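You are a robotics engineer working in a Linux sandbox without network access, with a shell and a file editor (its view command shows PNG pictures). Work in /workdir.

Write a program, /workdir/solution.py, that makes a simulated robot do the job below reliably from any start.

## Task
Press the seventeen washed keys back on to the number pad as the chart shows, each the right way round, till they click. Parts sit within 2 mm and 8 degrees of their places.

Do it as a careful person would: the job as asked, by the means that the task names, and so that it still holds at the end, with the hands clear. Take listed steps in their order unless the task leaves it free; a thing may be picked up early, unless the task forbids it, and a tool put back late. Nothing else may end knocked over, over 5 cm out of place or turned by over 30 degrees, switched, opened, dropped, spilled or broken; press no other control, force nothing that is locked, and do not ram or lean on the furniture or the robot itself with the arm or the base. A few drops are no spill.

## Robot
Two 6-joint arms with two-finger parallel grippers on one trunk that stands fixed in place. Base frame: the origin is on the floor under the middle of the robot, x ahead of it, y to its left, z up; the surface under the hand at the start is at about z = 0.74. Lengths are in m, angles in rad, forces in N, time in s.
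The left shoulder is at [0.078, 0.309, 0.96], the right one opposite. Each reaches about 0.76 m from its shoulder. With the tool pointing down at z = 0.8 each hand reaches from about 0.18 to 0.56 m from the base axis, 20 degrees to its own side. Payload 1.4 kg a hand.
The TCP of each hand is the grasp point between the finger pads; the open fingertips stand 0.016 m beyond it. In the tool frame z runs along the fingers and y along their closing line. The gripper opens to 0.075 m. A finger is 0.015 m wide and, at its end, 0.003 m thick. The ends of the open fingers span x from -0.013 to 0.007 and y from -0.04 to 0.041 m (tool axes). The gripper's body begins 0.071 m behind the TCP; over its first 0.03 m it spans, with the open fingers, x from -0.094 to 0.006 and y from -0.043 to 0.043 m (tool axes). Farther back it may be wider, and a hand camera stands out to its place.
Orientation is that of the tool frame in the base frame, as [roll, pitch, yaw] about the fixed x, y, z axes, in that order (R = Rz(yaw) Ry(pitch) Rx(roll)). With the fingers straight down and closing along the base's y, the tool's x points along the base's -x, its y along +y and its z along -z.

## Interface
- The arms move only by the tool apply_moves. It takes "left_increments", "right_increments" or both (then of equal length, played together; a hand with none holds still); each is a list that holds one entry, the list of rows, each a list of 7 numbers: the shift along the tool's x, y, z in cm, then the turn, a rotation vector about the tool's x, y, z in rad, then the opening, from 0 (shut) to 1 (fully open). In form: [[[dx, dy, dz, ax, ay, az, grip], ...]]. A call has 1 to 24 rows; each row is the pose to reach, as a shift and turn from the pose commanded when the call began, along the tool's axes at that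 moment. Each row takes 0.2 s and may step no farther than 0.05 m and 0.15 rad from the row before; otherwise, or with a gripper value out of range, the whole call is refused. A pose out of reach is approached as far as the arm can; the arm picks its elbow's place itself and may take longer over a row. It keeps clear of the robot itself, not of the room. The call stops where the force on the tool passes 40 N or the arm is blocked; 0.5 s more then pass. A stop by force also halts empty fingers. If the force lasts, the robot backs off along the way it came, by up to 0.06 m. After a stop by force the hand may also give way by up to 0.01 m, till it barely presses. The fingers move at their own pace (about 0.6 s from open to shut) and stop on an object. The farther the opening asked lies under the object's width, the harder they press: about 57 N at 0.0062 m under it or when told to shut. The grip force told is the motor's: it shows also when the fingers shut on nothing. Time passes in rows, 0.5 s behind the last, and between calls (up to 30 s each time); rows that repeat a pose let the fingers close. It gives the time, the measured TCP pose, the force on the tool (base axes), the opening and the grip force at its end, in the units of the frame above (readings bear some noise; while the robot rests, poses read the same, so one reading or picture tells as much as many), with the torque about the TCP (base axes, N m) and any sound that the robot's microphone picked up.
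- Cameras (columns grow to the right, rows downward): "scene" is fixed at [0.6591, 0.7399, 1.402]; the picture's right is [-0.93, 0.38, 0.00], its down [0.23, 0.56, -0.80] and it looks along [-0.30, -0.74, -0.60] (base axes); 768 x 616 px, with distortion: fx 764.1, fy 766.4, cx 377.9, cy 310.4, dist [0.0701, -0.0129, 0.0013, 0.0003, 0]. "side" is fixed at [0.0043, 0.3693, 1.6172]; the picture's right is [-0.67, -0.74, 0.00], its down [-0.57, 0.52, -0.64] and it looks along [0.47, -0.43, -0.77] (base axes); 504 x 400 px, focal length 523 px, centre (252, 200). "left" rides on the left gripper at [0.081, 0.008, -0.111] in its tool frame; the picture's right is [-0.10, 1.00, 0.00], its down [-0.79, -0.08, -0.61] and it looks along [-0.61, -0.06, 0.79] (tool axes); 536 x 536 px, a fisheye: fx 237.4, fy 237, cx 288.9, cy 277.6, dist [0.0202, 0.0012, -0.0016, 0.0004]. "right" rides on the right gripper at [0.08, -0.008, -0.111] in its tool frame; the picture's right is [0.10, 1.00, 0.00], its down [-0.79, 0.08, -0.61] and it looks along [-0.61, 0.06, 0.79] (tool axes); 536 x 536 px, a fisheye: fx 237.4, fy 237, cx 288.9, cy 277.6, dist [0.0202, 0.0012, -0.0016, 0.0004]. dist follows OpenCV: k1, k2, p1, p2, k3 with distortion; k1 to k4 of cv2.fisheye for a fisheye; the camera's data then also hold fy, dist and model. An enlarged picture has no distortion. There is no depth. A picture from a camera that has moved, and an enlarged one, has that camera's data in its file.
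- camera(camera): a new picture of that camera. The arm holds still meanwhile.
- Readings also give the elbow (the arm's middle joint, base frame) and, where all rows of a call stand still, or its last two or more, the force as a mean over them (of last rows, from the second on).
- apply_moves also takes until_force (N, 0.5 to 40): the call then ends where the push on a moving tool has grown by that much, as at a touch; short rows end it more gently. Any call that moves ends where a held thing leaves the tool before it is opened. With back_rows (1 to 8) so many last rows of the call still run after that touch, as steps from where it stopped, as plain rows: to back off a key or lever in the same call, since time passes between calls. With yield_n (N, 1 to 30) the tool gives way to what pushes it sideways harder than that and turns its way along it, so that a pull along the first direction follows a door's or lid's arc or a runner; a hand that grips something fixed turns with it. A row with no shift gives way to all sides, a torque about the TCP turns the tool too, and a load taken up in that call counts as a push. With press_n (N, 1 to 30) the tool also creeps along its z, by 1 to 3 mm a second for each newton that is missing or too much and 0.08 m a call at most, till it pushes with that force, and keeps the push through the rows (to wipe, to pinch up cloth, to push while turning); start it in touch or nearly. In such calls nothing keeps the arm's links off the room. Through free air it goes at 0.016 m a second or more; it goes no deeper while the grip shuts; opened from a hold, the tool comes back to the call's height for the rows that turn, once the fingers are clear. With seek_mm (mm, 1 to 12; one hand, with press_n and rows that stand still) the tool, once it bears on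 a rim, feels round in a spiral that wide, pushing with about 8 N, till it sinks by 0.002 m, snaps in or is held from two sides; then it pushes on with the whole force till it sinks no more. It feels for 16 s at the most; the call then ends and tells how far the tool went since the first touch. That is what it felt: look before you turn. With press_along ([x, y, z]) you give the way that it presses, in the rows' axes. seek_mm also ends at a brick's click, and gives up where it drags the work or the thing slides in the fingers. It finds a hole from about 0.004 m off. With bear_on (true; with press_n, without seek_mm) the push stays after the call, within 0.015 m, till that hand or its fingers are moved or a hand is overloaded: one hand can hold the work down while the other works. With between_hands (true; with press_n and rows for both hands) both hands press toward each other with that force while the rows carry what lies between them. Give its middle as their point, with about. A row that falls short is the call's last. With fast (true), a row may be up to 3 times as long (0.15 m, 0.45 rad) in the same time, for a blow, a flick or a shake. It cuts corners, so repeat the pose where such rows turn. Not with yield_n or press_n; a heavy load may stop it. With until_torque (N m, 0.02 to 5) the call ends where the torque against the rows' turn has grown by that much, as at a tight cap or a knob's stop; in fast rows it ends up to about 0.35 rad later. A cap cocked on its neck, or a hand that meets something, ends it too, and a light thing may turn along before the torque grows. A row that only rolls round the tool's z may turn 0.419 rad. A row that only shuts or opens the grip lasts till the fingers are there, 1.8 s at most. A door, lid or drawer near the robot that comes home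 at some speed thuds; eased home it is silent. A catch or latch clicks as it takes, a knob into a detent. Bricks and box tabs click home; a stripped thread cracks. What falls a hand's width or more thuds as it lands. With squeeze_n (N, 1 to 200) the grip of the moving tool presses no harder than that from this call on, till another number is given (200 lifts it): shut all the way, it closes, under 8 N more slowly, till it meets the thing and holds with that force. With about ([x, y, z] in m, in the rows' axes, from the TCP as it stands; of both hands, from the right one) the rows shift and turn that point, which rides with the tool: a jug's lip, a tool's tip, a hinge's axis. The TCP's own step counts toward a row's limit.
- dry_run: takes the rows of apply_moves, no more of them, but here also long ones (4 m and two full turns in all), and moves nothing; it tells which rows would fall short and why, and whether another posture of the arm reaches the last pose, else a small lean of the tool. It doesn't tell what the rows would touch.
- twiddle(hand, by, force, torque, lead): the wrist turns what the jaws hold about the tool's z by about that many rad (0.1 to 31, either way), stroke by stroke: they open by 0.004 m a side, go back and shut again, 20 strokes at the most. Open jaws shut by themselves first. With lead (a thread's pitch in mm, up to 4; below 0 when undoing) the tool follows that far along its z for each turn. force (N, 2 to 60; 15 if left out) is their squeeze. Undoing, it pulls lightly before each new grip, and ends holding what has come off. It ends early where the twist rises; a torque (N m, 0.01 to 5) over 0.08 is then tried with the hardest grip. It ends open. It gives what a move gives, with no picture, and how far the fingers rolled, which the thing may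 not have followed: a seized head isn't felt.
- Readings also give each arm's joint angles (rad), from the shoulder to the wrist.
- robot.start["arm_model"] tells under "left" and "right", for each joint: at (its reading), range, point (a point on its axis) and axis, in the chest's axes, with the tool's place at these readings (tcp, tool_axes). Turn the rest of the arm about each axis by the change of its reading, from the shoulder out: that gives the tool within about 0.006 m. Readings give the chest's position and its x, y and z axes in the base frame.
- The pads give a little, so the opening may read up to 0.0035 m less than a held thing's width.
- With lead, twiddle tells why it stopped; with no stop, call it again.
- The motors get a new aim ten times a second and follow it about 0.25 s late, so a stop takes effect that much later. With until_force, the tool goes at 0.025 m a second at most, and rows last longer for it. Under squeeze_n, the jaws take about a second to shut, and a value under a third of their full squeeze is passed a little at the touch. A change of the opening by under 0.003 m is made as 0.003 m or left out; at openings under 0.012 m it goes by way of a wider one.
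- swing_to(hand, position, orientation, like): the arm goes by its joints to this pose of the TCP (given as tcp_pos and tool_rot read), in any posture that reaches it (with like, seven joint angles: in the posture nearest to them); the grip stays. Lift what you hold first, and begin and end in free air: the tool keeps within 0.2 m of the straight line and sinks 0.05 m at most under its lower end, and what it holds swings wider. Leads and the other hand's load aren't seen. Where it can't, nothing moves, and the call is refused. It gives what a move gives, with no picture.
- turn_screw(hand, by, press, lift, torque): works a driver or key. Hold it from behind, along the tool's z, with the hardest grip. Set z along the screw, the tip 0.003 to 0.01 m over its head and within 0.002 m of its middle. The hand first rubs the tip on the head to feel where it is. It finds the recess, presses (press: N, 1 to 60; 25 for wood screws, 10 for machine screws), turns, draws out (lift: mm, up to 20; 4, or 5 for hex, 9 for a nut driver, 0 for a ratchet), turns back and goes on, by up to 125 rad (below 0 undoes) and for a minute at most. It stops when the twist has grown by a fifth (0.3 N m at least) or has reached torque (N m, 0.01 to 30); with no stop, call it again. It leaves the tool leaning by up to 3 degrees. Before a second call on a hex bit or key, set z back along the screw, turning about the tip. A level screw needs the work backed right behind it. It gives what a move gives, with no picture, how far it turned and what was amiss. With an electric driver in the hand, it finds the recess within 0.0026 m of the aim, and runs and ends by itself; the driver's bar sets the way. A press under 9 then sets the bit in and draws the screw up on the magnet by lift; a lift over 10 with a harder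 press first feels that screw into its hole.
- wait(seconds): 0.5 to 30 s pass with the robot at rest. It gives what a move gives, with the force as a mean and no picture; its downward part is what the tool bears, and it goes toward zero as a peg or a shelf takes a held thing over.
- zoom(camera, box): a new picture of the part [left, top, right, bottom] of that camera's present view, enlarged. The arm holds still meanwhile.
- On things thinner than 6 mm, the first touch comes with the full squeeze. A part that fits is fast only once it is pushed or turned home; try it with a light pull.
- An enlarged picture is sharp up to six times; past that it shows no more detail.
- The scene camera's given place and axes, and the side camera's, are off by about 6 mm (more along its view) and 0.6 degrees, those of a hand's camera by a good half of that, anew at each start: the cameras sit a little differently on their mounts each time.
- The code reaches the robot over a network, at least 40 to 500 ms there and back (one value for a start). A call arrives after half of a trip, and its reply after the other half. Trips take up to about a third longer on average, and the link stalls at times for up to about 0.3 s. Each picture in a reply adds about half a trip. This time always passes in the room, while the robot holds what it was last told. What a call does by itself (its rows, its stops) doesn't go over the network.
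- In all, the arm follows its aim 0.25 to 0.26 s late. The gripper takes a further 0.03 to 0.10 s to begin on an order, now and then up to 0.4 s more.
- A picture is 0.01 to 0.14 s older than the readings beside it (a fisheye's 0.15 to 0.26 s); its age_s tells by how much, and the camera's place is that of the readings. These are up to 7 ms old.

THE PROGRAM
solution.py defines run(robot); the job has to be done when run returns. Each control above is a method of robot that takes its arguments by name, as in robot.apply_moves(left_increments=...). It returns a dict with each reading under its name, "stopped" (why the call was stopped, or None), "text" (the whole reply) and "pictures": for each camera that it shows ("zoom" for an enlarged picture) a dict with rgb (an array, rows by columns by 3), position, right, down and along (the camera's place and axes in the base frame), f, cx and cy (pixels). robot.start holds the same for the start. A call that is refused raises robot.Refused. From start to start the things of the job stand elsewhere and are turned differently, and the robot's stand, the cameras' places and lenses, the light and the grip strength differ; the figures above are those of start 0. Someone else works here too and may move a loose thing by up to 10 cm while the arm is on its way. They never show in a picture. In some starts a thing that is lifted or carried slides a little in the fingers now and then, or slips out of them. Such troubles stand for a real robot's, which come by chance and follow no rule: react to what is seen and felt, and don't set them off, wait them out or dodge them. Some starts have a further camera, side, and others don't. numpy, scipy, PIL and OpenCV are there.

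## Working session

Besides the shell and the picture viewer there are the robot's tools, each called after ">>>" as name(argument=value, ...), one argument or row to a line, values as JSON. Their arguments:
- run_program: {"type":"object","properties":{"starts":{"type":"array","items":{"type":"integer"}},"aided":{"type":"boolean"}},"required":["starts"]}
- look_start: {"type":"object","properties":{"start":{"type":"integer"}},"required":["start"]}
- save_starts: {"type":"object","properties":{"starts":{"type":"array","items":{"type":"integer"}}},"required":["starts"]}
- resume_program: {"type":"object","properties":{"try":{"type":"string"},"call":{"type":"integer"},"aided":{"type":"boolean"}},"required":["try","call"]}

Start 0 reads:
t: 0.0
left_tcp_pos: [0.2823, 0.432, 0.9793]
left_tool_rot: [-3.135, -0.032, -3.128]
left_wrist_force: [-0.2, -1.4, 0.5]
left_wrist_torque: [-0.03, 0.01, -0.03]
left_finger_gap: 0.075
left_gripper_force: 0.0
left_joint angles: [-0.459, 0.124, 0.0, 1.702, 1.346, 1.578, -0.443]
left_elbow: [0.107, 0.323, 1.2221]
right_tcp_pos: [0.3484, -0.188, 0.9612]
right_tool_rot: [3.131, 0.009, -3.136]
right_wrist_force: [-0.2, 0.3, 1.1]
right_wrist_torque: [0.01, -0.03, 0.01]
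right_finger_gap: 0.075
right_gripper_force: 0.1
right_joint angles: [0.323, 0.291, 0.0, 1.564, 1.274, 1.564, 0.316]
right_elbow: [0.1512, -0.27, 1.213]
chest position: [-0.0001, 0.0001, 0.96]
chest axes: [[1.0, -0.0004, 0.0], [0.0004, 1.0, 0.0], [0.0, 0.0, 1.0]]
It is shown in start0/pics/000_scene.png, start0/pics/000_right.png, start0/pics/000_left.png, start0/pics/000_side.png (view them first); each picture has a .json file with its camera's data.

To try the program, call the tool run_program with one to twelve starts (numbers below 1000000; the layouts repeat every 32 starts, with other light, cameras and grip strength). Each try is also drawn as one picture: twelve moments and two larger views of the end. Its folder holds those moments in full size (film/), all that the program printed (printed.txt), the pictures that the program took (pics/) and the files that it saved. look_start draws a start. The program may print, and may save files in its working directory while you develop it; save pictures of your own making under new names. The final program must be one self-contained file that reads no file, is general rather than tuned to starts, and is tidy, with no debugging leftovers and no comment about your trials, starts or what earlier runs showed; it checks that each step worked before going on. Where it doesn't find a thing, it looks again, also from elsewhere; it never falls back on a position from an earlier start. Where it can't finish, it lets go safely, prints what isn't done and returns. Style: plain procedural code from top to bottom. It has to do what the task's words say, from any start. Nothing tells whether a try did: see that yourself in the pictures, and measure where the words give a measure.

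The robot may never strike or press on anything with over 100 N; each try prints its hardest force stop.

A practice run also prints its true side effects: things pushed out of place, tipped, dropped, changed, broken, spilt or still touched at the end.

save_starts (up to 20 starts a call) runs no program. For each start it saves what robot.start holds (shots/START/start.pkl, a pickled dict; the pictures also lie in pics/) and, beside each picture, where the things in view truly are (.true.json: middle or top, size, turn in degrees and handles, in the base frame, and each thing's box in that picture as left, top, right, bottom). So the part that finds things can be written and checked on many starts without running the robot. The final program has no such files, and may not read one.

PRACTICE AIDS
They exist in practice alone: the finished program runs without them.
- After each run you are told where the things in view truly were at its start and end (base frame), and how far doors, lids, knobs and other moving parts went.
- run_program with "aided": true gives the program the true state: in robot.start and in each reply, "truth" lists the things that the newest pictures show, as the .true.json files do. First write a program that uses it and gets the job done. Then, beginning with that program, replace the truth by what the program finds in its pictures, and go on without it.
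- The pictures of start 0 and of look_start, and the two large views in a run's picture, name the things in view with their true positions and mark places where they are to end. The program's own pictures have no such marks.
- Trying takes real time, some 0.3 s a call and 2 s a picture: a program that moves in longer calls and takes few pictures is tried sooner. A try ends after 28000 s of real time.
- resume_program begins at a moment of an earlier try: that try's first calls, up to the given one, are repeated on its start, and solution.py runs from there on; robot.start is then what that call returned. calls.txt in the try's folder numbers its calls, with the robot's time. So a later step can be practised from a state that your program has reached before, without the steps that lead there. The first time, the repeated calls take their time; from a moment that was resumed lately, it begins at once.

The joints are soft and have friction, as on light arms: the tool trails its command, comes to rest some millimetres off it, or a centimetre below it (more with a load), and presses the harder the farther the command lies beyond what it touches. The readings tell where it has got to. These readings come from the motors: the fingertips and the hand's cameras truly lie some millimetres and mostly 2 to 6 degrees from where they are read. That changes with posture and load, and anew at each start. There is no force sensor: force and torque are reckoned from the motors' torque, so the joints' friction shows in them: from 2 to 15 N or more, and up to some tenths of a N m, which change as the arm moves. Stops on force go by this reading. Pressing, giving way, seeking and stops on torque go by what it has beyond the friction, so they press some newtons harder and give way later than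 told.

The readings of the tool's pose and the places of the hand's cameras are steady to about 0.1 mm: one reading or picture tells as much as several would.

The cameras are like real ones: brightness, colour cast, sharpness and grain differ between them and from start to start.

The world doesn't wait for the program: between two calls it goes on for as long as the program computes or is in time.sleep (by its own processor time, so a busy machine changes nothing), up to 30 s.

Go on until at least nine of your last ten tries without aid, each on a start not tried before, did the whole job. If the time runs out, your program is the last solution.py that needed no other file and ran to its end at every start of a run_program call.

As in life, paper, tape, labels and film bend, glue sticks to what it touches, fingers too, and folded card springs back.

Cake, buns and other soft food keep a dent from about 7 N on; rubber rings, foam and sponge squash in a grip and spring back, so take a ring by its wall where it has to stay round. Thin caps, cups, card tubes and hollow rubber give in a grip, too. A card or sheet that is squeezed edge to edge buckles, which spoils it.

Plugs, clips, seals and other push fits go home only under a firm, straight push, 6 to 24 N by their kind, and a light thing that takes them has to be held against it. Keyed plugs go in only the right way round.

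```bash
cd /workdir; ls -laR . | head -50; for f in start0/pics/*.json; do echo $f; cat $f; echo; done; nproc; free -g; python3 -c "import cv2, numpy, scipy; print(cv2.__version__, numpy.__version__, scipy.__version__)"
```

```text
.:
total 16
drwxr-xr-x  4 agent agent 4096 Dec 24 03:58 .
drwxr-xr-x 22 root  root  4096 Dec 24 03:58 ..
drwxr-xr-x  2 agent agent 4096 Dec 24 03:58 pics
drwxr-xr-x  3 agent agent 4096 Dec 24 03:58 start0

./pics:
total 8
drwxr-xr-x 2 agent agent 4096 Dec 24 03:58 .
drwxr-xr-x 4 agent agent 4096 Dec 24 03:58 ..

./start0:
total 12
drwxr-xr-x 3 agent agent 4096 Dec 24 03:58 .
drwxr-xr-x 4 agent agent 4096 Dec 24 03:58 ..
drwxr-xr-x 2 agent agent 4096 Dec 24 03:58 pics

./start0/pics:
total 1692
drwxr-xr-x 2 agent agent   4096 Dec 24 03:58 .
drwxr-xr-x 3 agent agent   4096 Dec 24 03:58 ..
-rw-r--r-- 1 agent agent    274 Jan  1  1970 000_left.json
-rw-r--r-- 1 agent agent 297810 Jan  1  1970 000_left.png
-rw-r--r-- 1 agent agent    273 Jan  1  1970 000_right.json
-rw-r--r-- 1 agent agent 322881 Jan  1  1970 000_right.png
-rw-r--r-- 1 agent agent    275 Jan  1  1970 000_scene.json
-rw-r--r-- 1 agent agent 754243 Jan  1  1970 000_scene.png
-rw-r--r-- 1 agent agent    199 Jan  1  1970 000_side.json
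-rw-r--r-- 1 agent agent 324325 Jan  1  1970 000_side.png
start0/pics/000_left.json
{"position": [0.2055, 0.4393, 1.0925], "right": [0.0828, 0.9965, -0.01], "down": [0.8061, -0.0611, 0.5886], "along": [0.5859, -0.0568, -0.8084], "f": 237.4, "cx": 288.9, "cy": 277.6, "fy": 237.0, "dist": [0.0202, 0.0012, -0.0016, 0.0004], "model": "fisheye", "age_s": 0.238}
start0/pics/000_right.json
{"position": [0.267, -0.1979, 1.0707], "right": [-0.1038, 0.9946, 0.0101], "down": [0.7805, 0.0752, 0.6206], "along": [0.6165, 0.0723, -0.784], "f": 237.4, "cx": 288.9, "cy": 277.6, "fy": 237.0, "dist": [0.0202, 0.0012, -0.0016, 0.0004], "model": "fisheye", "age_s": 0.229}
start0/pics/000_scene.json
{"position": [0.6591, 0.7399, 1.402], "right": [-0.9262, 0.3771, 0.0], "down": [0.2262, 0.5555, -0.8002], "along": [-0.3018, -0.7411, -0.5997], "f": 764.1, "cx": 377.9, "cy": 310.4, "fy": 766.4, "dist": [0.0701, -0.0129, 0.0013, 0.0003, 0], "model": "radial", "age_s": 0.038}
start0/pics/000_side.json
{"position": [0.0043, 0.3693, 1.6172], "right": [-0.6725, -0.7401, 0.0], "down": [-0.5694, 0.5174, -0.6388], "along": [0.4728, -0.4296, -0.7694], "f": 523.0, "cx": 252.0, "cy": 200.0, "age_s": 0.033}
2
               total        used        free      shared  buff/cache   available
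Mem:               3           0           3           0           0           3
Swap:              0           0           0
4.12.0 2.3.5 1.16.1
```

View /workdir/start0/pics/000_scene.png

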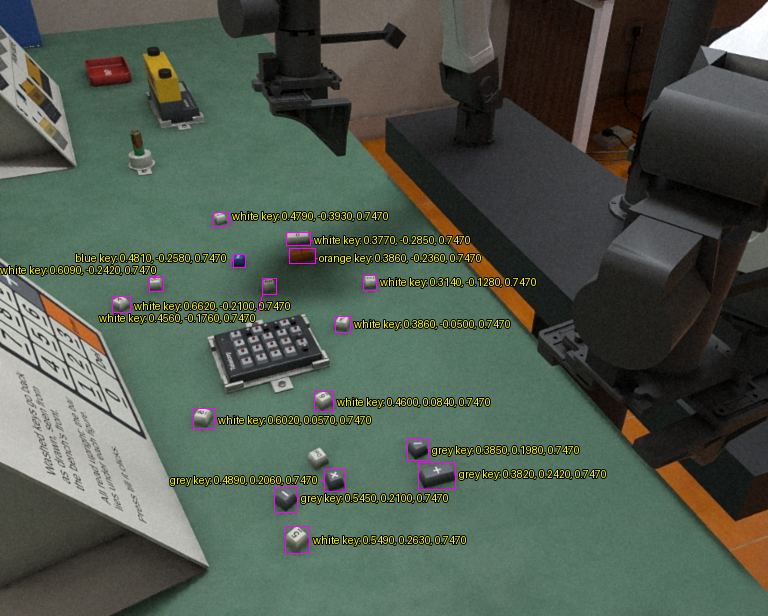

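View /workdir/start0/pics/000_right.png

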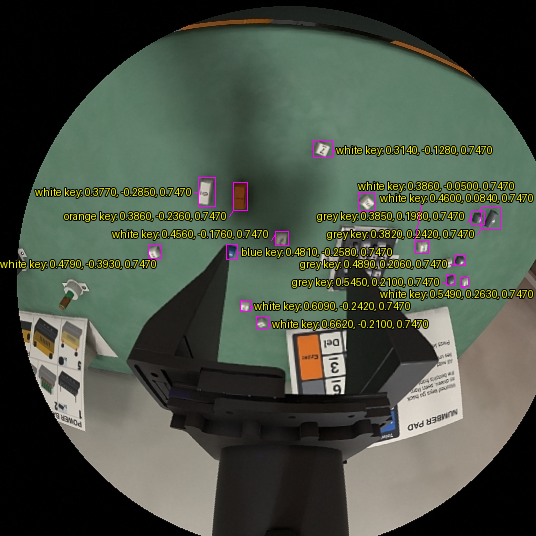

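View /workdir/start0/pics/000_left.png

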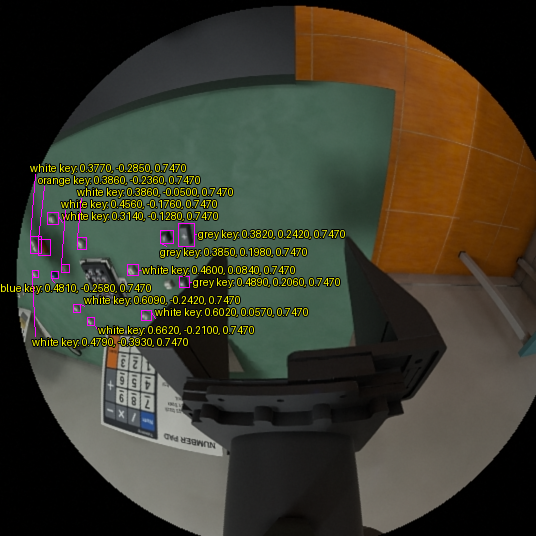

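View /workdir/start0/pics/000_side.png

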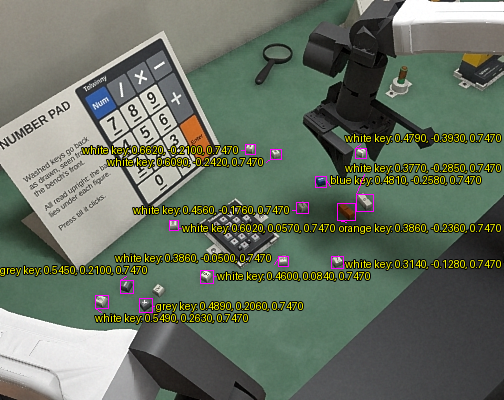

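>>> save_starts(
  starts=[0,1,2,3,4,5,6,7,8,9,10,11,12,13,14,15],
)

```text
shots/0: start.pkl, pics/000_scene.true.json, pics/000_right.true.json, pics/000_left.true.json, pics/000_side.true.json
shots/1: start.pkl, pics/000_scene.true.json, pics/000_right.true.json, pics/000_left.true.json, pics/000_side.true.json
shots/2: start.pkl, pics/000_scene.true.json, pics/000_right.true.json, pics/000_left.true.json, pics/000_side.true.json
shots/3: start.pkl, pics/000_scene.true.json, pics/000_right.true.json, pics/000_left.true.json, pics/000_side.true.json
shots/4: start.pkl, pics/000_scene.true.json, pics/000_right.true.json, pics/000_left.true.json, pics/000_side.true.json
shots/5: start.pkl, pics/000_scene.true.json, pics/000_right.true.json, pics/000_left.true.json, pics/000_side.true.json
shots/6: start.pkl, pics/000_scene.true.json, pics/000_right.true.json, pics/000_left.true.json, pics/000_side.true.json
shots/7: start.pkl, pics/000_scene.true.json, pics/000_right.true.json, pics/000_left.true.json, pics/000_side.true.json
shots/8: start.pkl, pics/000_scene.true.json, pics/000_right.true.json, pics/000_left.true.json, pics/000_side.true.json
shots/9: start.pkl, pics/000_scene.true.json, pics/000_right.true.json, pics/000_left.true.json, pics/000_side.true.json
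shots/10: start.pkl, pics/000_scene.true.json, pics/000_right.true.json, pics/000_left.true.json, pics/000_side.true.json
shots/11: start.pkl, pics/000_scene.true.json, pics/000_right.true.json, pics/000_left.true.json, pics/000_side.true.json
shots/12: start.pkl, pics/000_scene.true.json, pics/000_right.true.json, pics/000_left.true.json, pics/000_side.true.json
shots/13: start.pkl, pics/000_scene.true.json, pics/000_right.true.json, pics/000_left.true.json, pics/000_side.true.json
shots/14: start.pkl, pics/000_scene.true.json, pics/000_right.true.json, pics/000_left.true.json, pics/000_side.true.json
shots/15: start.pkl, pics/000_scene.true.json, pics/000_right.true.json, pics/000_left.true.json, pics/000_side.true.json
```

>>> save_starts(
  starts=[16,17,18,19,20,21,22,23,24,25,26,27,28,29,30,31],
)

```text
shots/16: start.pkl, pics/000_scene.true.json, pics/000_right.true.json, pics/000_left.true.json, pics/000_side.true.json
shots/17: start.pkl, pics/000_scene.true.json, pics/000_right.true.json, pics/000_left.true.json, pics/000_side.true.json
shots/18: start.pkl, pics/000_scene.true.json, pics/000_right.true.json, pics/000_left.true.json, pics/000_side.true.json
shots/19: start.pkl, pics/000_scene.true.json, pics/000_right.true.json, pics/000_left.true.json, pics/000_side.true.json
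shots/20: start.pkl, pics/000_scene.true.json, pics/000_right.true.json, pics/000_left.true.json, pics/000_side.true.json
shots/21: start.pkl, pics/000_scene.true.json, pics/000_right.true.json, pics/000_left.true.json, pics/000_side.true.json
shots/22: start.pkl, pics/000_scene.true.json, pics/000_right.true.json, pics/000_left.true.json, pics/000_side.true.json
shots/23: start.pkl, pics/000_scene.true.json, pics/000_right.true.json, pics/000_left.true.json, pics/000_side.true.json
shots/24: start.pkl, pics/000_scene.true.json, pics/000_right.true.json, pics/000_left.true.json, pics/000_side.true.json
shots/25: start.pkl, pics/000_scene.true.json, pics/000_right.true.json, pics/000_left.true.json, pics/000_side.true.json
shots/26: start.pkl, pics/000_scene.true.json, pics/000_right.true.json, pics/000_left.true.json, pics/000_side.true.json
shots/27: start.pkl, pics/000_scene.true.json, pics/000_right.true.json, pics/000_left.true.json, pics/000_side.true.json
shots/28: start.pkl, pics/000_scene.true.json, pics/000_right.true.json, pics/000_left.true.json, pics/000_side.true.json
shots/29: start.pkl, pics/000_scene.true.json, pics/000_right.true.json, pics/000_left.true.json, pics/000_side.true.json
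shots/30: start.pkl, pics/000_scene.true.json, pics/000_right.true.json, pics/000_left.true.json, pics/000_side.true.json
shots/31: start.pkl, pics/000_scene.true.json, pics/000_right.true.json, pics/000_left.true.json, pics/000_side.true.json
```

```bash
cd /workdir; ls shots/0 shots/0/pics; cat shots/0/pics/000_scene.true.json; python3 -c "
import pickle
d=pickle.load(open('shots/0/start.pkl','rb'))
for k,v in d.items():
    if k=='pictures':
        for c,p in v.items(): print(c,{a:(b if a!='rgb' else b.shape) for a,b in p.items()})
    else: print(k,v)
"
```

```text
shots/0:
pics
start.pkl

shots/0/pics:
000_left.json
000_left.png
000_left.true.json
000_right.json
000_right.png
000_right.true.json
000_scene.json
000_scene.png
000_scene.true.json
000_side.json
000_side.png
000_side.true.json
{"time_s": 0.0, "things": [{"name": "blue key", "centre": [0.481, -0.258, 0.747], "size": [0.018, 0.018, 0.014], "yaw": -112.0, "tilt": 0, "foot_top_z": [0.74, 0.754], "box": [233, 254, 245, 267]}, {"name": "grey key", "centre": [0.385, 0.198, 0.747], "size": [0.018, 0.018, 0.014], "yaw": -81.0, "tilt": 0, "foot_top_z": [0.74, 0.754], "box": [407, 438, 428, 460]}, {"name": "grey key", "centre": [0.489, 0.206, 0.747], "size": [0.018, 0.018, 0.014], "yaw": -91.0, "tilt": 0, "foot_top_z": [0.74, 0.754], "box": [324, 469, 345, 491]}, {"name": "grey key", "centre": [0.545, 0.21, 0.747], "size": [0.018, 0.018, 0.014], "yaw": -62.0, "tilt": 0, "foot_top_z": [0.74, 0.754], "box": [274, 487, 297, 512]}, {"name": "white key", "centre": [0.314, -0.128, 0.747], "size": [0.018, 0.018, 0.014], "yaw": -107.0, "tilt": 0, "foot_top_z": [0.74, 0.754], "box": [363, 275, 376, 290]}, {"name": "white key", "centre": [0.602, 0.057, 0.747], "size": [0.018, 0.018, 0.014], "yaw": -128.0, "tilt": 0, "foot_top_z":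 [0.74, 0.754], "box": [193, 408, 214, 428]}, {"name": "white key", "centre": [0.609, -0.242, 0.747], "size": [0.018, 0.018, 0.014], "yaw": -104.0, "tilt": 0, "foot_top_z": [0.74, 0.754], "box": [149, 277, 163, 291]}, {"name": "grey key", "centre": [0.382, 0.242, 0.747], "size": [0.018, 0.037, 0.014], "yaw": -94.0, "tilt": 0, "foot_top_z": [0.74, 0.754], "box": [418, 462, 455, 489]}, {"name": "white key", "centre": [0.662, -0.21, 0.747], "size": [0.018, 0.018, 0.014], "yaw": -150.0, "tilt": 0, "foot_top_z": [0.74, 0.754], "box": [112, 296, 130, 312]}, {"name": "white key", "centre": [0.549, 0.263, 0.747], "size": [0.018, 0.018, 0.014], "yaw": -65.0, "tilt": 0, "foot_top_z": [0.74, 0.754], "box": [285, 526, 309, 553]}, {"name": "white key", "centre": [0.46, 0.084, 0.747], "size": [0.018, 0.018, 0.014], "yaw": -74.0, "tilt": 0, "foot_top_z": [0.74, 0.754], "box": [314, 391, 333, 411]}, {"name": "white key", "centre": [0.479, -0.393, 0.747], "size": [0.018, 0.018, 0.014], "yaw": -82.0, "tilt": 0, "foot_top_z": [0.74, 0.754], "box": [213, 212, 228, 226]}, {"name": "white key", "centre": [0.456, -0.176, 0.747], "size": [0.018, 0.018, 0.014], "yaw": -98.0, "tilt": 0, "foot_top_z": [0.74, 0.754], "box": [262, 278, 276, 294]}, {"name": "white key", "centre": [0.386, -0.05, 0.747], "size": [0.018, 0.018, 0.014], "yaw": -38.0, "tilt": 0, "foot_top_z": [0.74, 0.754], "box": [335, 316, 350, 332]}, {"name": "orange key", "centre": [0.386, -0.236, 0.747], "size": [0.018, 0.037, 0.014], "yaw": -95.0, "tilt": 0, "foot_top_z": [0.74, 0.754], "box": [289, 248, 315, 263]}, {"name": "white key", "centre": [0.377, -0.285, 0.747], "size": [0.037, 0.018, 0.014], "yaw": -14.0, "tilt": 0, "foot_top_z": [0.74, 0.754], "box": [286, 232, 310, 245]}]}stopped None
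text t: 0.0
left_tcp_pos: [0.2823, 0.432, 0.9793]
left_tool_rot: [-3.135, -0.032, -3.128]
left_wrist_force: [-0.2, -1.4, 0.5]
left_wrist_torque: [-0.03, 0.01, -0.03]
left_finger_gap: 0.075
left_gripper_force: 0.0
left_joint angles: [-0.459, 0.124, 0.0, 1.702, 1.346, 1.578, -0.443]
left_elbow: [0.107, 0.323, 1.2221]
right_tcp_pos: [0.3484, -0.188, 0.9612]
right_tool_rot: [3.131, 0.009, -3.136]
right_wrist_force: [-0.2, 0.3, 1.1]
right_wrist_torque: [0.01, -0.03, 0.01]
right_finger_gap: 0.075
right_gripper_force: 0.1
right_joint angles: [0.323, 0.291, 0.0, 1.564, 1.274, 1.564, 0.316]
right_elbow: [0.1512, -0.27, 1.213]
chest position: [-0.0001, 0.0001, 0.96]
chest axes: [[1.0, -0.0004, 0.0], [0.0004, 1.0, 0.0], [0.0, 0.0, 1.0]]
t 0.0
left_tcp_pos [0.2823, 0.432, 0.9793]
left_tool_rot [-3.135, -0.032, -3.128]
left_wrist_force [-0.2, -1.4, 0.5]
left_wrist_torque [-0.03, 0.01, -0.03]
left_finger_gap 0.075
left_gripper_force 0.0
left_joint angles [-0.459, 0.124, 0.0, 1.702, 1.346, 1.578, -0.443]
left_elbow [0.107, 0.323, 1.2221]
right_tcp_pos [0.3484, -0.188, 0.9612]
right_tool_rot [3.131, 0.009, -3.136]
right_wrist_force [-0.2, 0.3, 1.1]
right_wrist_torque [0.01, -0.03, 0.01]
right_finger_gap 0.075
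right_gripper_force 0.1
right_joint angles [0.323, 0.291, 0.0, 1.564, 1.274, 1.564, 0.316]
right_elbow [0.1512, -0.27, 1.213]
chest position [-0.0001, 0.0001, 0.96]
chest axes [[1.0, -0.0004, 0.0], [0.0004, 1.0, 0.0], [0.0, 0.0, 1.0]]
scene {'position': array([0.6591, 0.7399, 1.402 ]), 'right': array([-0.9262,  0.3771,  0.    ]), 'down': array([ 0.2262,  0.5555, -0.8002]), 'along': array([-0.3018, -0.7411, -0.5997]), 'f': 764.1, 'cx': 377.9, 'cy': 310.4, 'fy': 766.4, 'dist': array([ 0.0701, -0.0129,  0.0013,  0.0003,  0.    ]), 'model': 'radial', 'age_s': 0.038, 'rgb': (616, 768, 3)}
right {'position': array([ 0.267 , -0.1979,  1.0707]), 'right': array([-0.1038,  0.9946,  0.0101]), 'down': array([0.7805, 0.0752, 0.6206]), 'along': array([ 0.6165,  0.0723, -0.784 ]), 'f': 237.4, 'cx': 288.9, 'cy': 277.6, 'fy': 237.0, 'dist': array([ 0.0202,  0.0012, -0.0016,  0.0004]), 'model': 'fisheye', 'age_s': 0.229, 'rgb': (536, 536, 3)}
left {'position': array([0.2055, 0.4393, 1.0925]), 'right': array([ 0.0828,  0.9965, -0.01  ]), 'down': array([ 0.8061, -0.0611,  0.5886]), 'along': array([ 0.5859, -0.0568, -0.8084]), 'f': 237.4, 'cx': 288.9, 'cy': 277.6, 'fy': 237.0, 'dist': array([ 0.0202,  0.0012, -0.0016,  0.0004]), 'model': 'fisheye', 'age_s': 0.238, 'rgb': (536, 536, 3)}
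side {'position': array([0.0043, 0.3693, 1.6172]), 'right': array([-0.6725, -0.7401,  0.    ]), 'down': array([-0.5694,  0.5174, -0.6388]), 'along': array([ 0.4728, -0.4296, -0.7694]), 'f': 523.0, 'cx': 252.0, 'cy': 200.0, 'age_s': 0.033, 'rgb': (400, 504, 3)}
arm_model {'left': {'at': [-0.4585, 0.12409, 0.0, 1.70222, 1.34565, 1.5776, -0.44349], 'range': [[-2.58309, 3.01942], [-1.53589, 2.05949], [0.0, 0.0], [0.03491, 3.05433], [-1.53589, 1.53589], [0.03491, 3.10669], [-2.05949, 2.05949]], 'point': [[0.06, 0.3, -0.0409], [0.0779, 0.3088, 0.0], [0.0779, 0.3088, 0.0], [0.1073, 0.3233, 0.262], [0.3334, 0.4349, 0.2581], [0.3668, 0.4514, 0.1829], [0.3303, 0.4337, 0.1488]], 'axis': [[0.0, 0.0, -1.0], [-0.4426, 0.8967, 0.0], [0.0, 0.0, 0.0], [-0.4426, 0.8967, 0.0], [-0.4426, 0.8967, 0.0], [0.8963, 0.4424, -0.0306], [0.0304, 0.0074, 0.9995]], 'slides': [False, False, False, False, False, False, False], 'tcp': [0.2823, 0.4321, 0.0192], 'tool_axes': [[-0.9994, -0.0148, 0.0305], [-0.015, 0.9999, -0.0069], [-0.0304, -0.0074, -0.9995]]}, 'right': {'at': [0.32219, 0.29164, 0.0, 1.56382, 1.27409, 1.56312, 0.3159], 'range': [[-2.58309, 3.01942], [-1.53589, 2.05949], [0.0, 0.0], [0.03491, 3.05433], [-1.53589, 1.53589], [0.03491, 3.10669], [-2.05949, 2.05949]], 'point': [[0.06, -0.3, -0.0409], [0.079, -0.2936, 0.0], [0.079, -0.2936, 0.0], [0.151, -0.2696, 0.2529], [0.39, -0.1898, 0.2416], [0.4283, -0.177, 0.1681], [0.3912, -0.1891, 0.1323]], 'axis': [[0.0, 0.0, 1.0], [-0.3167, 0.9485, 0.0], [0.0, 0.0, 0.0], [-0.3167, 0.9485, 0.0], [-0.3167, 0.9485, 0.0], [-0.9485, -0.3167, -0.012], [0.009, 0.011, -0.9999]], 'slides': [False, False, False, False, False, False, False], 'tcp': [0.3483, -0.188, 0.0009], 'tool_axes': [[-0.9999, -0.0064, -0.009], [-0.0065, 0.9999, 0.011], [0.009, 0.011, -0.9999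]]}}
```

```bash
cd /workdir; cat > /tmp/mont.py <<'E'
import pickle,numpy as np,cv2,sys
def mont(cam,starts,cols,out,sc=1):
    ims=[]
    for s in starts:
        d=pickle.load(open(f'shots/{s}/start.pkl','rb'))
        if cam not in d['pictures']: print(s,'no',cam); continue
        im=d['pictures'][cam]['rgb'][:,:,::-1].copy()
        cv2.putText(im,str(s),(5,25),0,0.8,(0,255,255),2)
        ims.append(im)
    h=max(i.shape[0] for i in ims);w=max(i.shape[1] for i in ims)
    rows=(len(ims)+cols-1)//cols
    M=np.zeros((rows*h,cols*w,3),np.uint8)
    for k,i in enumerate(ims):
        M[k//cols*h:k//cols*h+i.shape[0],k%cols*w:k%cols*w+i.shape[1]]=i
    cv2.imwrite(out,cv2.resize(M,None,fx=sc,fy=sc,interpolation=cv2.INTER_AREA))
mont('scene',range(0,6),3,'/tmp/m1.png',0.85)
mont('side',range(0,12),4,'/tmp/m2.png',1)
E
python3 /tmp/mont.py
python3 -c "
import pickle,json
for s in range(32):
    d=pickle.load(open(f'shots/{s}/start.pkl','rb'))
    print(s,d['left_tcp_pos'],d['right_tcp_pos'],d['chest position'],[(c,p['rgb'].shape[:2],p['f'],list(map(float,p['position'].round(2)))) for c,p in d['pictures'].items() if c in('scene','side')], d['pictures']['left']['f'],d['pictures']['left']['cx'],d['pictures']['left']['cy'])
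"
```

```text
0 [0.2823, 0.432, 0.9793] [0.3484, -0.188, 0.9612] [-0.0001, 0.0001, 0.96] [('scene', (616, 768), 764.1, [0.66, 0.74, 1.4]), ('side', (400, 504), 523.0, [0.0, 0.37, 1.62])] 237.4 288.9 277.6
1 [0.2648, 0.4575, 0.9577] [0.2619, -0.4671, 0.9586] [0.0001, -0.0001, 0.9601] [('scene', (616, 768), 753.4, [0.34, -0.75, 1.5]), ('side', (400, 504), 511.2, [0.53, 0.74, 1.5])] 237.4 288.9 277.6
2 [0.2729, 0.0356, 0.9988] [0.3402, -0.2004, 0.9612] [-0.0001, -0.0, 0.9599] [('scene', (616, 768), 821.0, [0.17, 0.64, 1.38]), ('side', (400, 504), 511.9, [0.01, -0.74, 1.38])] 237.4 288.9 277.6
3 [0.2911, 0.4077, 0.9598] [0.3361, -0.2062, 0.9622] [-0.0001, 0.0, 0.9601] [('scene', (616, 768), 653.2, [0.38, -0.83, 1.36]), ('side', (400, 504), 549.5, [-0.41, -0.73, 1.53])] 237.4 288.9 277.6
4 [0.3027, 0.3866, 0.9879] [0.2785, -0.2798, 1.0103] [-0.0, 0.0, 0.96] [('scene', (616, 768), 623.4, [0.72, -0.74, 1.37]), ('side', (400, 504), 549.5, [0.13, 0.84, 1.07])] 237.4 288.9 277.6
5 [0.2986, 0.3957, 0.9569] [0.3135, -0.3175, 1.0111] [0.0, -0.0001, 0.96] [('scene', (616, 768), 764.8, [0.87, 0.42, 1.62]), ('side', (400, 504), 443.8, [0.31, 0.24, 1.77])] 237.4 288.9 277.6
6 [0.3111, 0.119, 0.9603] [0.3477, -0.1862, 0.9614] [-0.0001, -0.0001, 0.96] [('scene', (616, 768), 715.3, [0.77, 0.58, 1.35]), ('side', (400, 504), 549.5, [0.11, 0.97, 1.51])] 237.4 288.9 277.6
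7 [0.3261, 0.0846, 0.9616] [0.3393, -0.2001, 0.9613] [-0.0001, -0.0002, 0.9601] [('scene', (616, 768), 745.7, [0.61, -0.78, 1.4]), ('side', (400, 504), 549.5, [0.09, 0.77, 1.18])] 237.4 288.9 277.6
8 [0.2808, 0.4338, 0.9565] [0.3697, -0.2732, 0.9608] [0.0, -0.0002, 0.96] [('scene', (616, 768), 707.0, [0.54, 0.61, 1.59]), ('side', (400, 504), 549.5, [0.1, -0.81, 1.1])] 237.4 288.9 277.6
9 [0.3229, 0.0896, 0.9614] [0.3131, -0.2409, 0.9614] [0.0001, 0.0002, 0.9599] [('scene', (616, 768), 576.8, [0.82, -0.39, 1.63]), ('side', (400, 504), 463.8, [0.24, 0.16, 1.77])] 237.4 288.9 277.6
10 [0.3004, 0.3909, 0.9584] [0.3606, -0.294, 0.961] [-0.0001, -0.0, 0.96] [('scene', (616, 768), 756.7, [0.86, 0.36, 1.58]), ('side', (400, 504), 549.5, [0.23, 0.29, 1.76])] 237.4 288.9 277.6
11 [0.2803, 0.4356, 1.0093] [0.2428, -0.482, 0.9572] [-0.0, 0.0002, 0.9602] [('scene', (616, 768), 770.6, [0.23, -0.56, 1.66]), ('side', (400, 504), 549.5, [0.52, -1.09, 1.6])] 237.4 288.9 277.6
12 [0.2621, 0.4619, 1.0188] [0.3072, -0.136, 0.9611] [0.0001, 0.0002, 0.9602] [('scene', (616, 768), 799.4, [0.14, -0.72, 1.07]), ('side', (400, 504), 486.4, [0.27, 0.57, 1.65])] 237.4 288.9 277.6
13 [0.3204, 0.1005, 0.962] [0.3476, -0.1852, 0.9607] [-0.0002, 0.0, 0.96] [('scene', (616, 768), 617.8, [0.44, 0.79, 1.42]), ('side', (400, 504), 507.3, [0.73, -0.75, 1.42])] 237.4 288.9 277.6
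14 [0.2849, 0.4243, 0.9593] [0.3212, -0.2292, 0.961] [0.0001, -0.0, 0.9602] [('scene', (616, 768), 779.4, [0.2, 0.23, 1.77]), ('side', (400, 504), 455.7, [0.69, 0.7, 1.46])] 237.4 288.9 277.6
15 [0.281, 0.4277, 0.9579] [0.3437, -0.1967, 0.9611] [-0.0, 0.0001, 0.9599] [('scene', (616, 768), 689.5, [0.69, 0.67, 1.48]), ('side', (400, 504), 454.6, [0.13, 0.21, 1.75])] 237.4 288.9 277.6
16 [0.2477, 0.4775, 0.9829] [0.3056, -0.1326, 0.9621] [-0.0002, 0.0001, 0.9602] [('scene', (616, 768), 800.9, [0.42, 0.82, 1.38]), ('side', (400, 504), 527.0, [0.21, 0.24, 1.77])] 237.4 288.9 277.6
17 [0.2595, 0.468, 0.9882] [0.3027, -0.1382, 0.9611] [-0.0001, -0.0, 0.96] [('scene', (616, 768), 821.0, [0.4, 0.63, 1.61]), ('side', (400, 504), 547.5, [0.08, -0.75, 1.07])] 237.4 288.9 277.6
18 [0.2691, 0.0357, 0.9643] [0.3304, -0.218, 0.9614] [-0.0, -0.0, 0.96] [('scene', (616, 768), 642.9, [0.74, -0.56, 1.53]), ('side', (400, 504), 517.9, [0.21, -0.83, 1.21])] 237.4 288.9 277.6
19 [0.2899, 0.4204, 1.0017] [0.3028, -0.2539, 0.9608] [0.0001, 0.0, 0.9598] [('scene', (616, 768), 806.2, [0.51, 0.53, 1.66]), ('side', (400, 504), 549.5, [-0.06, -0.61, 1.94])] 237.4 288.9 277.6
20 [0.3002, 0.3893, 0.9607] [0.2991, -0.298, 0.9948] [-0.0001, -0.0001, 0.9601] [('scene', (616, 768), 775.8, [-0.17, 0.29, 1.5]), ('side', (400, 504), 527.3, [0.73, 0.44, 1.66])] 237.4 288.9 277.6
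21 [0.2949, 0.3988, 0.979] [0.2538, -0.5877, 0.962] [0.0002, 0.0001, 0.96] [('scene', (616, 768), 731.1, [0.38, -0.88, 1.53]), ('side', (400, 504), 549.5, [-0.2, 0.29, 1.53])] 237.4 288.9 277.6
22 [0.3561, 0.1773, 0.9618] [0.2623, -0.455, 0.9596] [-0.0, 0.0001, 0.96] [('scene', (616, 768), 821.0, [0.18, 0.9, 1.18]), ('side', (400, 504), 549.5, [0.76, -0.75, 1.39])] 237.4 288.9 277.6
23 [0.2929, 0.4077, 0.9603] [0.3108, -0.244, 0.9855] [-0.0001, 0.0, 0.96] [('scene', (616, 768), 681.7, [0.81, 0.32, 1.65]), ('side', (400, 504), 524.5, [-0.08, 0.26, 1.65])] 237.4 288.9 277.6
24 [0.301, 0.3897, 0.9589] [0.3005, -0.258, 0.9911] [-0.0001, -0.0, 0.96] [('scene', (616, 768), 821.0, [0.12, -0.93, 1.06]), ('side', (400, 504), 524.5, [0.04, 0.37, 1.68])] 237.4 288.9 277.6
25 [0.2945, 0.4061, 0.9598] [0.3105, -0.2462, 1.025] [0.0, -0.0, 0.9601] [('scene', (616, 768), 652.0, [0.72, -0.72, 1.4]), ('side', (400, 504), 474.5, [0.11, 0.11, 1.78])] 237.4 288.9 277.6
26 [0.2808, 0.4335, 0.9897] [0.3195, -0.2337, 0.9611] [-0.0, -0.0002, 0.96] [('scene', (616, 768), 659.6, [0.71, -0.73, 1.35]), ('side', (400, 504), 549.5, [0.16, -0.84, 1.11])] 237.4 288.9 277.6
27 [0.3033, 0.1373, 0.9611] [0.3148, -0.1071, 0.9616] [-0.0, 0.0001, 0.96] [('scene', (616, 768), 821.0, [0.12, -0.75, 1.1]), ('side', (400, 504), 549.5, [0.25, 0.11, 1.8])] 237.4 288.9 277.6
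28 [0.3052, 0.134, 0.9614] [0.3251, -0.0811, 0.962] [0.0001, -0.0001, 0.96] [('scene', (616, 768), 762.9, [0.33, 0.8, 1.35]), ('side', (400, 504), 445.1, [0.73, -0.5, 1.49])] 237.4 288.9 277.6
29 [0.2595, 0.4667, 0.9592] [0.2616, -0.459, 0.9585] [-0.0002, -0.0, 0.96] [('scene', (616, 768), 753.5, [0.45, -0.79, 1.46]), ('side', (400, 504), 495.8, [0.54, 0.83, 1.42])] 237.4 288.9 277.6
30 [0.3043, 0.3841, 0.9587] [0.3101, -0.3165, 0.9913] [0.0002, 0.0001, 0.9601] [('scene', (616, 768), 618.9, [0.82, -0.58, 1.56]), ('side', (400, 504), 460.5, [0.21, 0.25, 1.79])] 237.4 288.9 277.6
31 [0.2974, 0.4008, 0.96] [0.2991, -0.2581, 1.025] [0.0001, -0.0001, 0.9602] [('scene', (616, 768), 821.0, [0.62, 0.71, 1.41]), ('side', (400, 504), 430.7, [0.52, -0.77, 1.41])] 237.4 288.9 277.6
```

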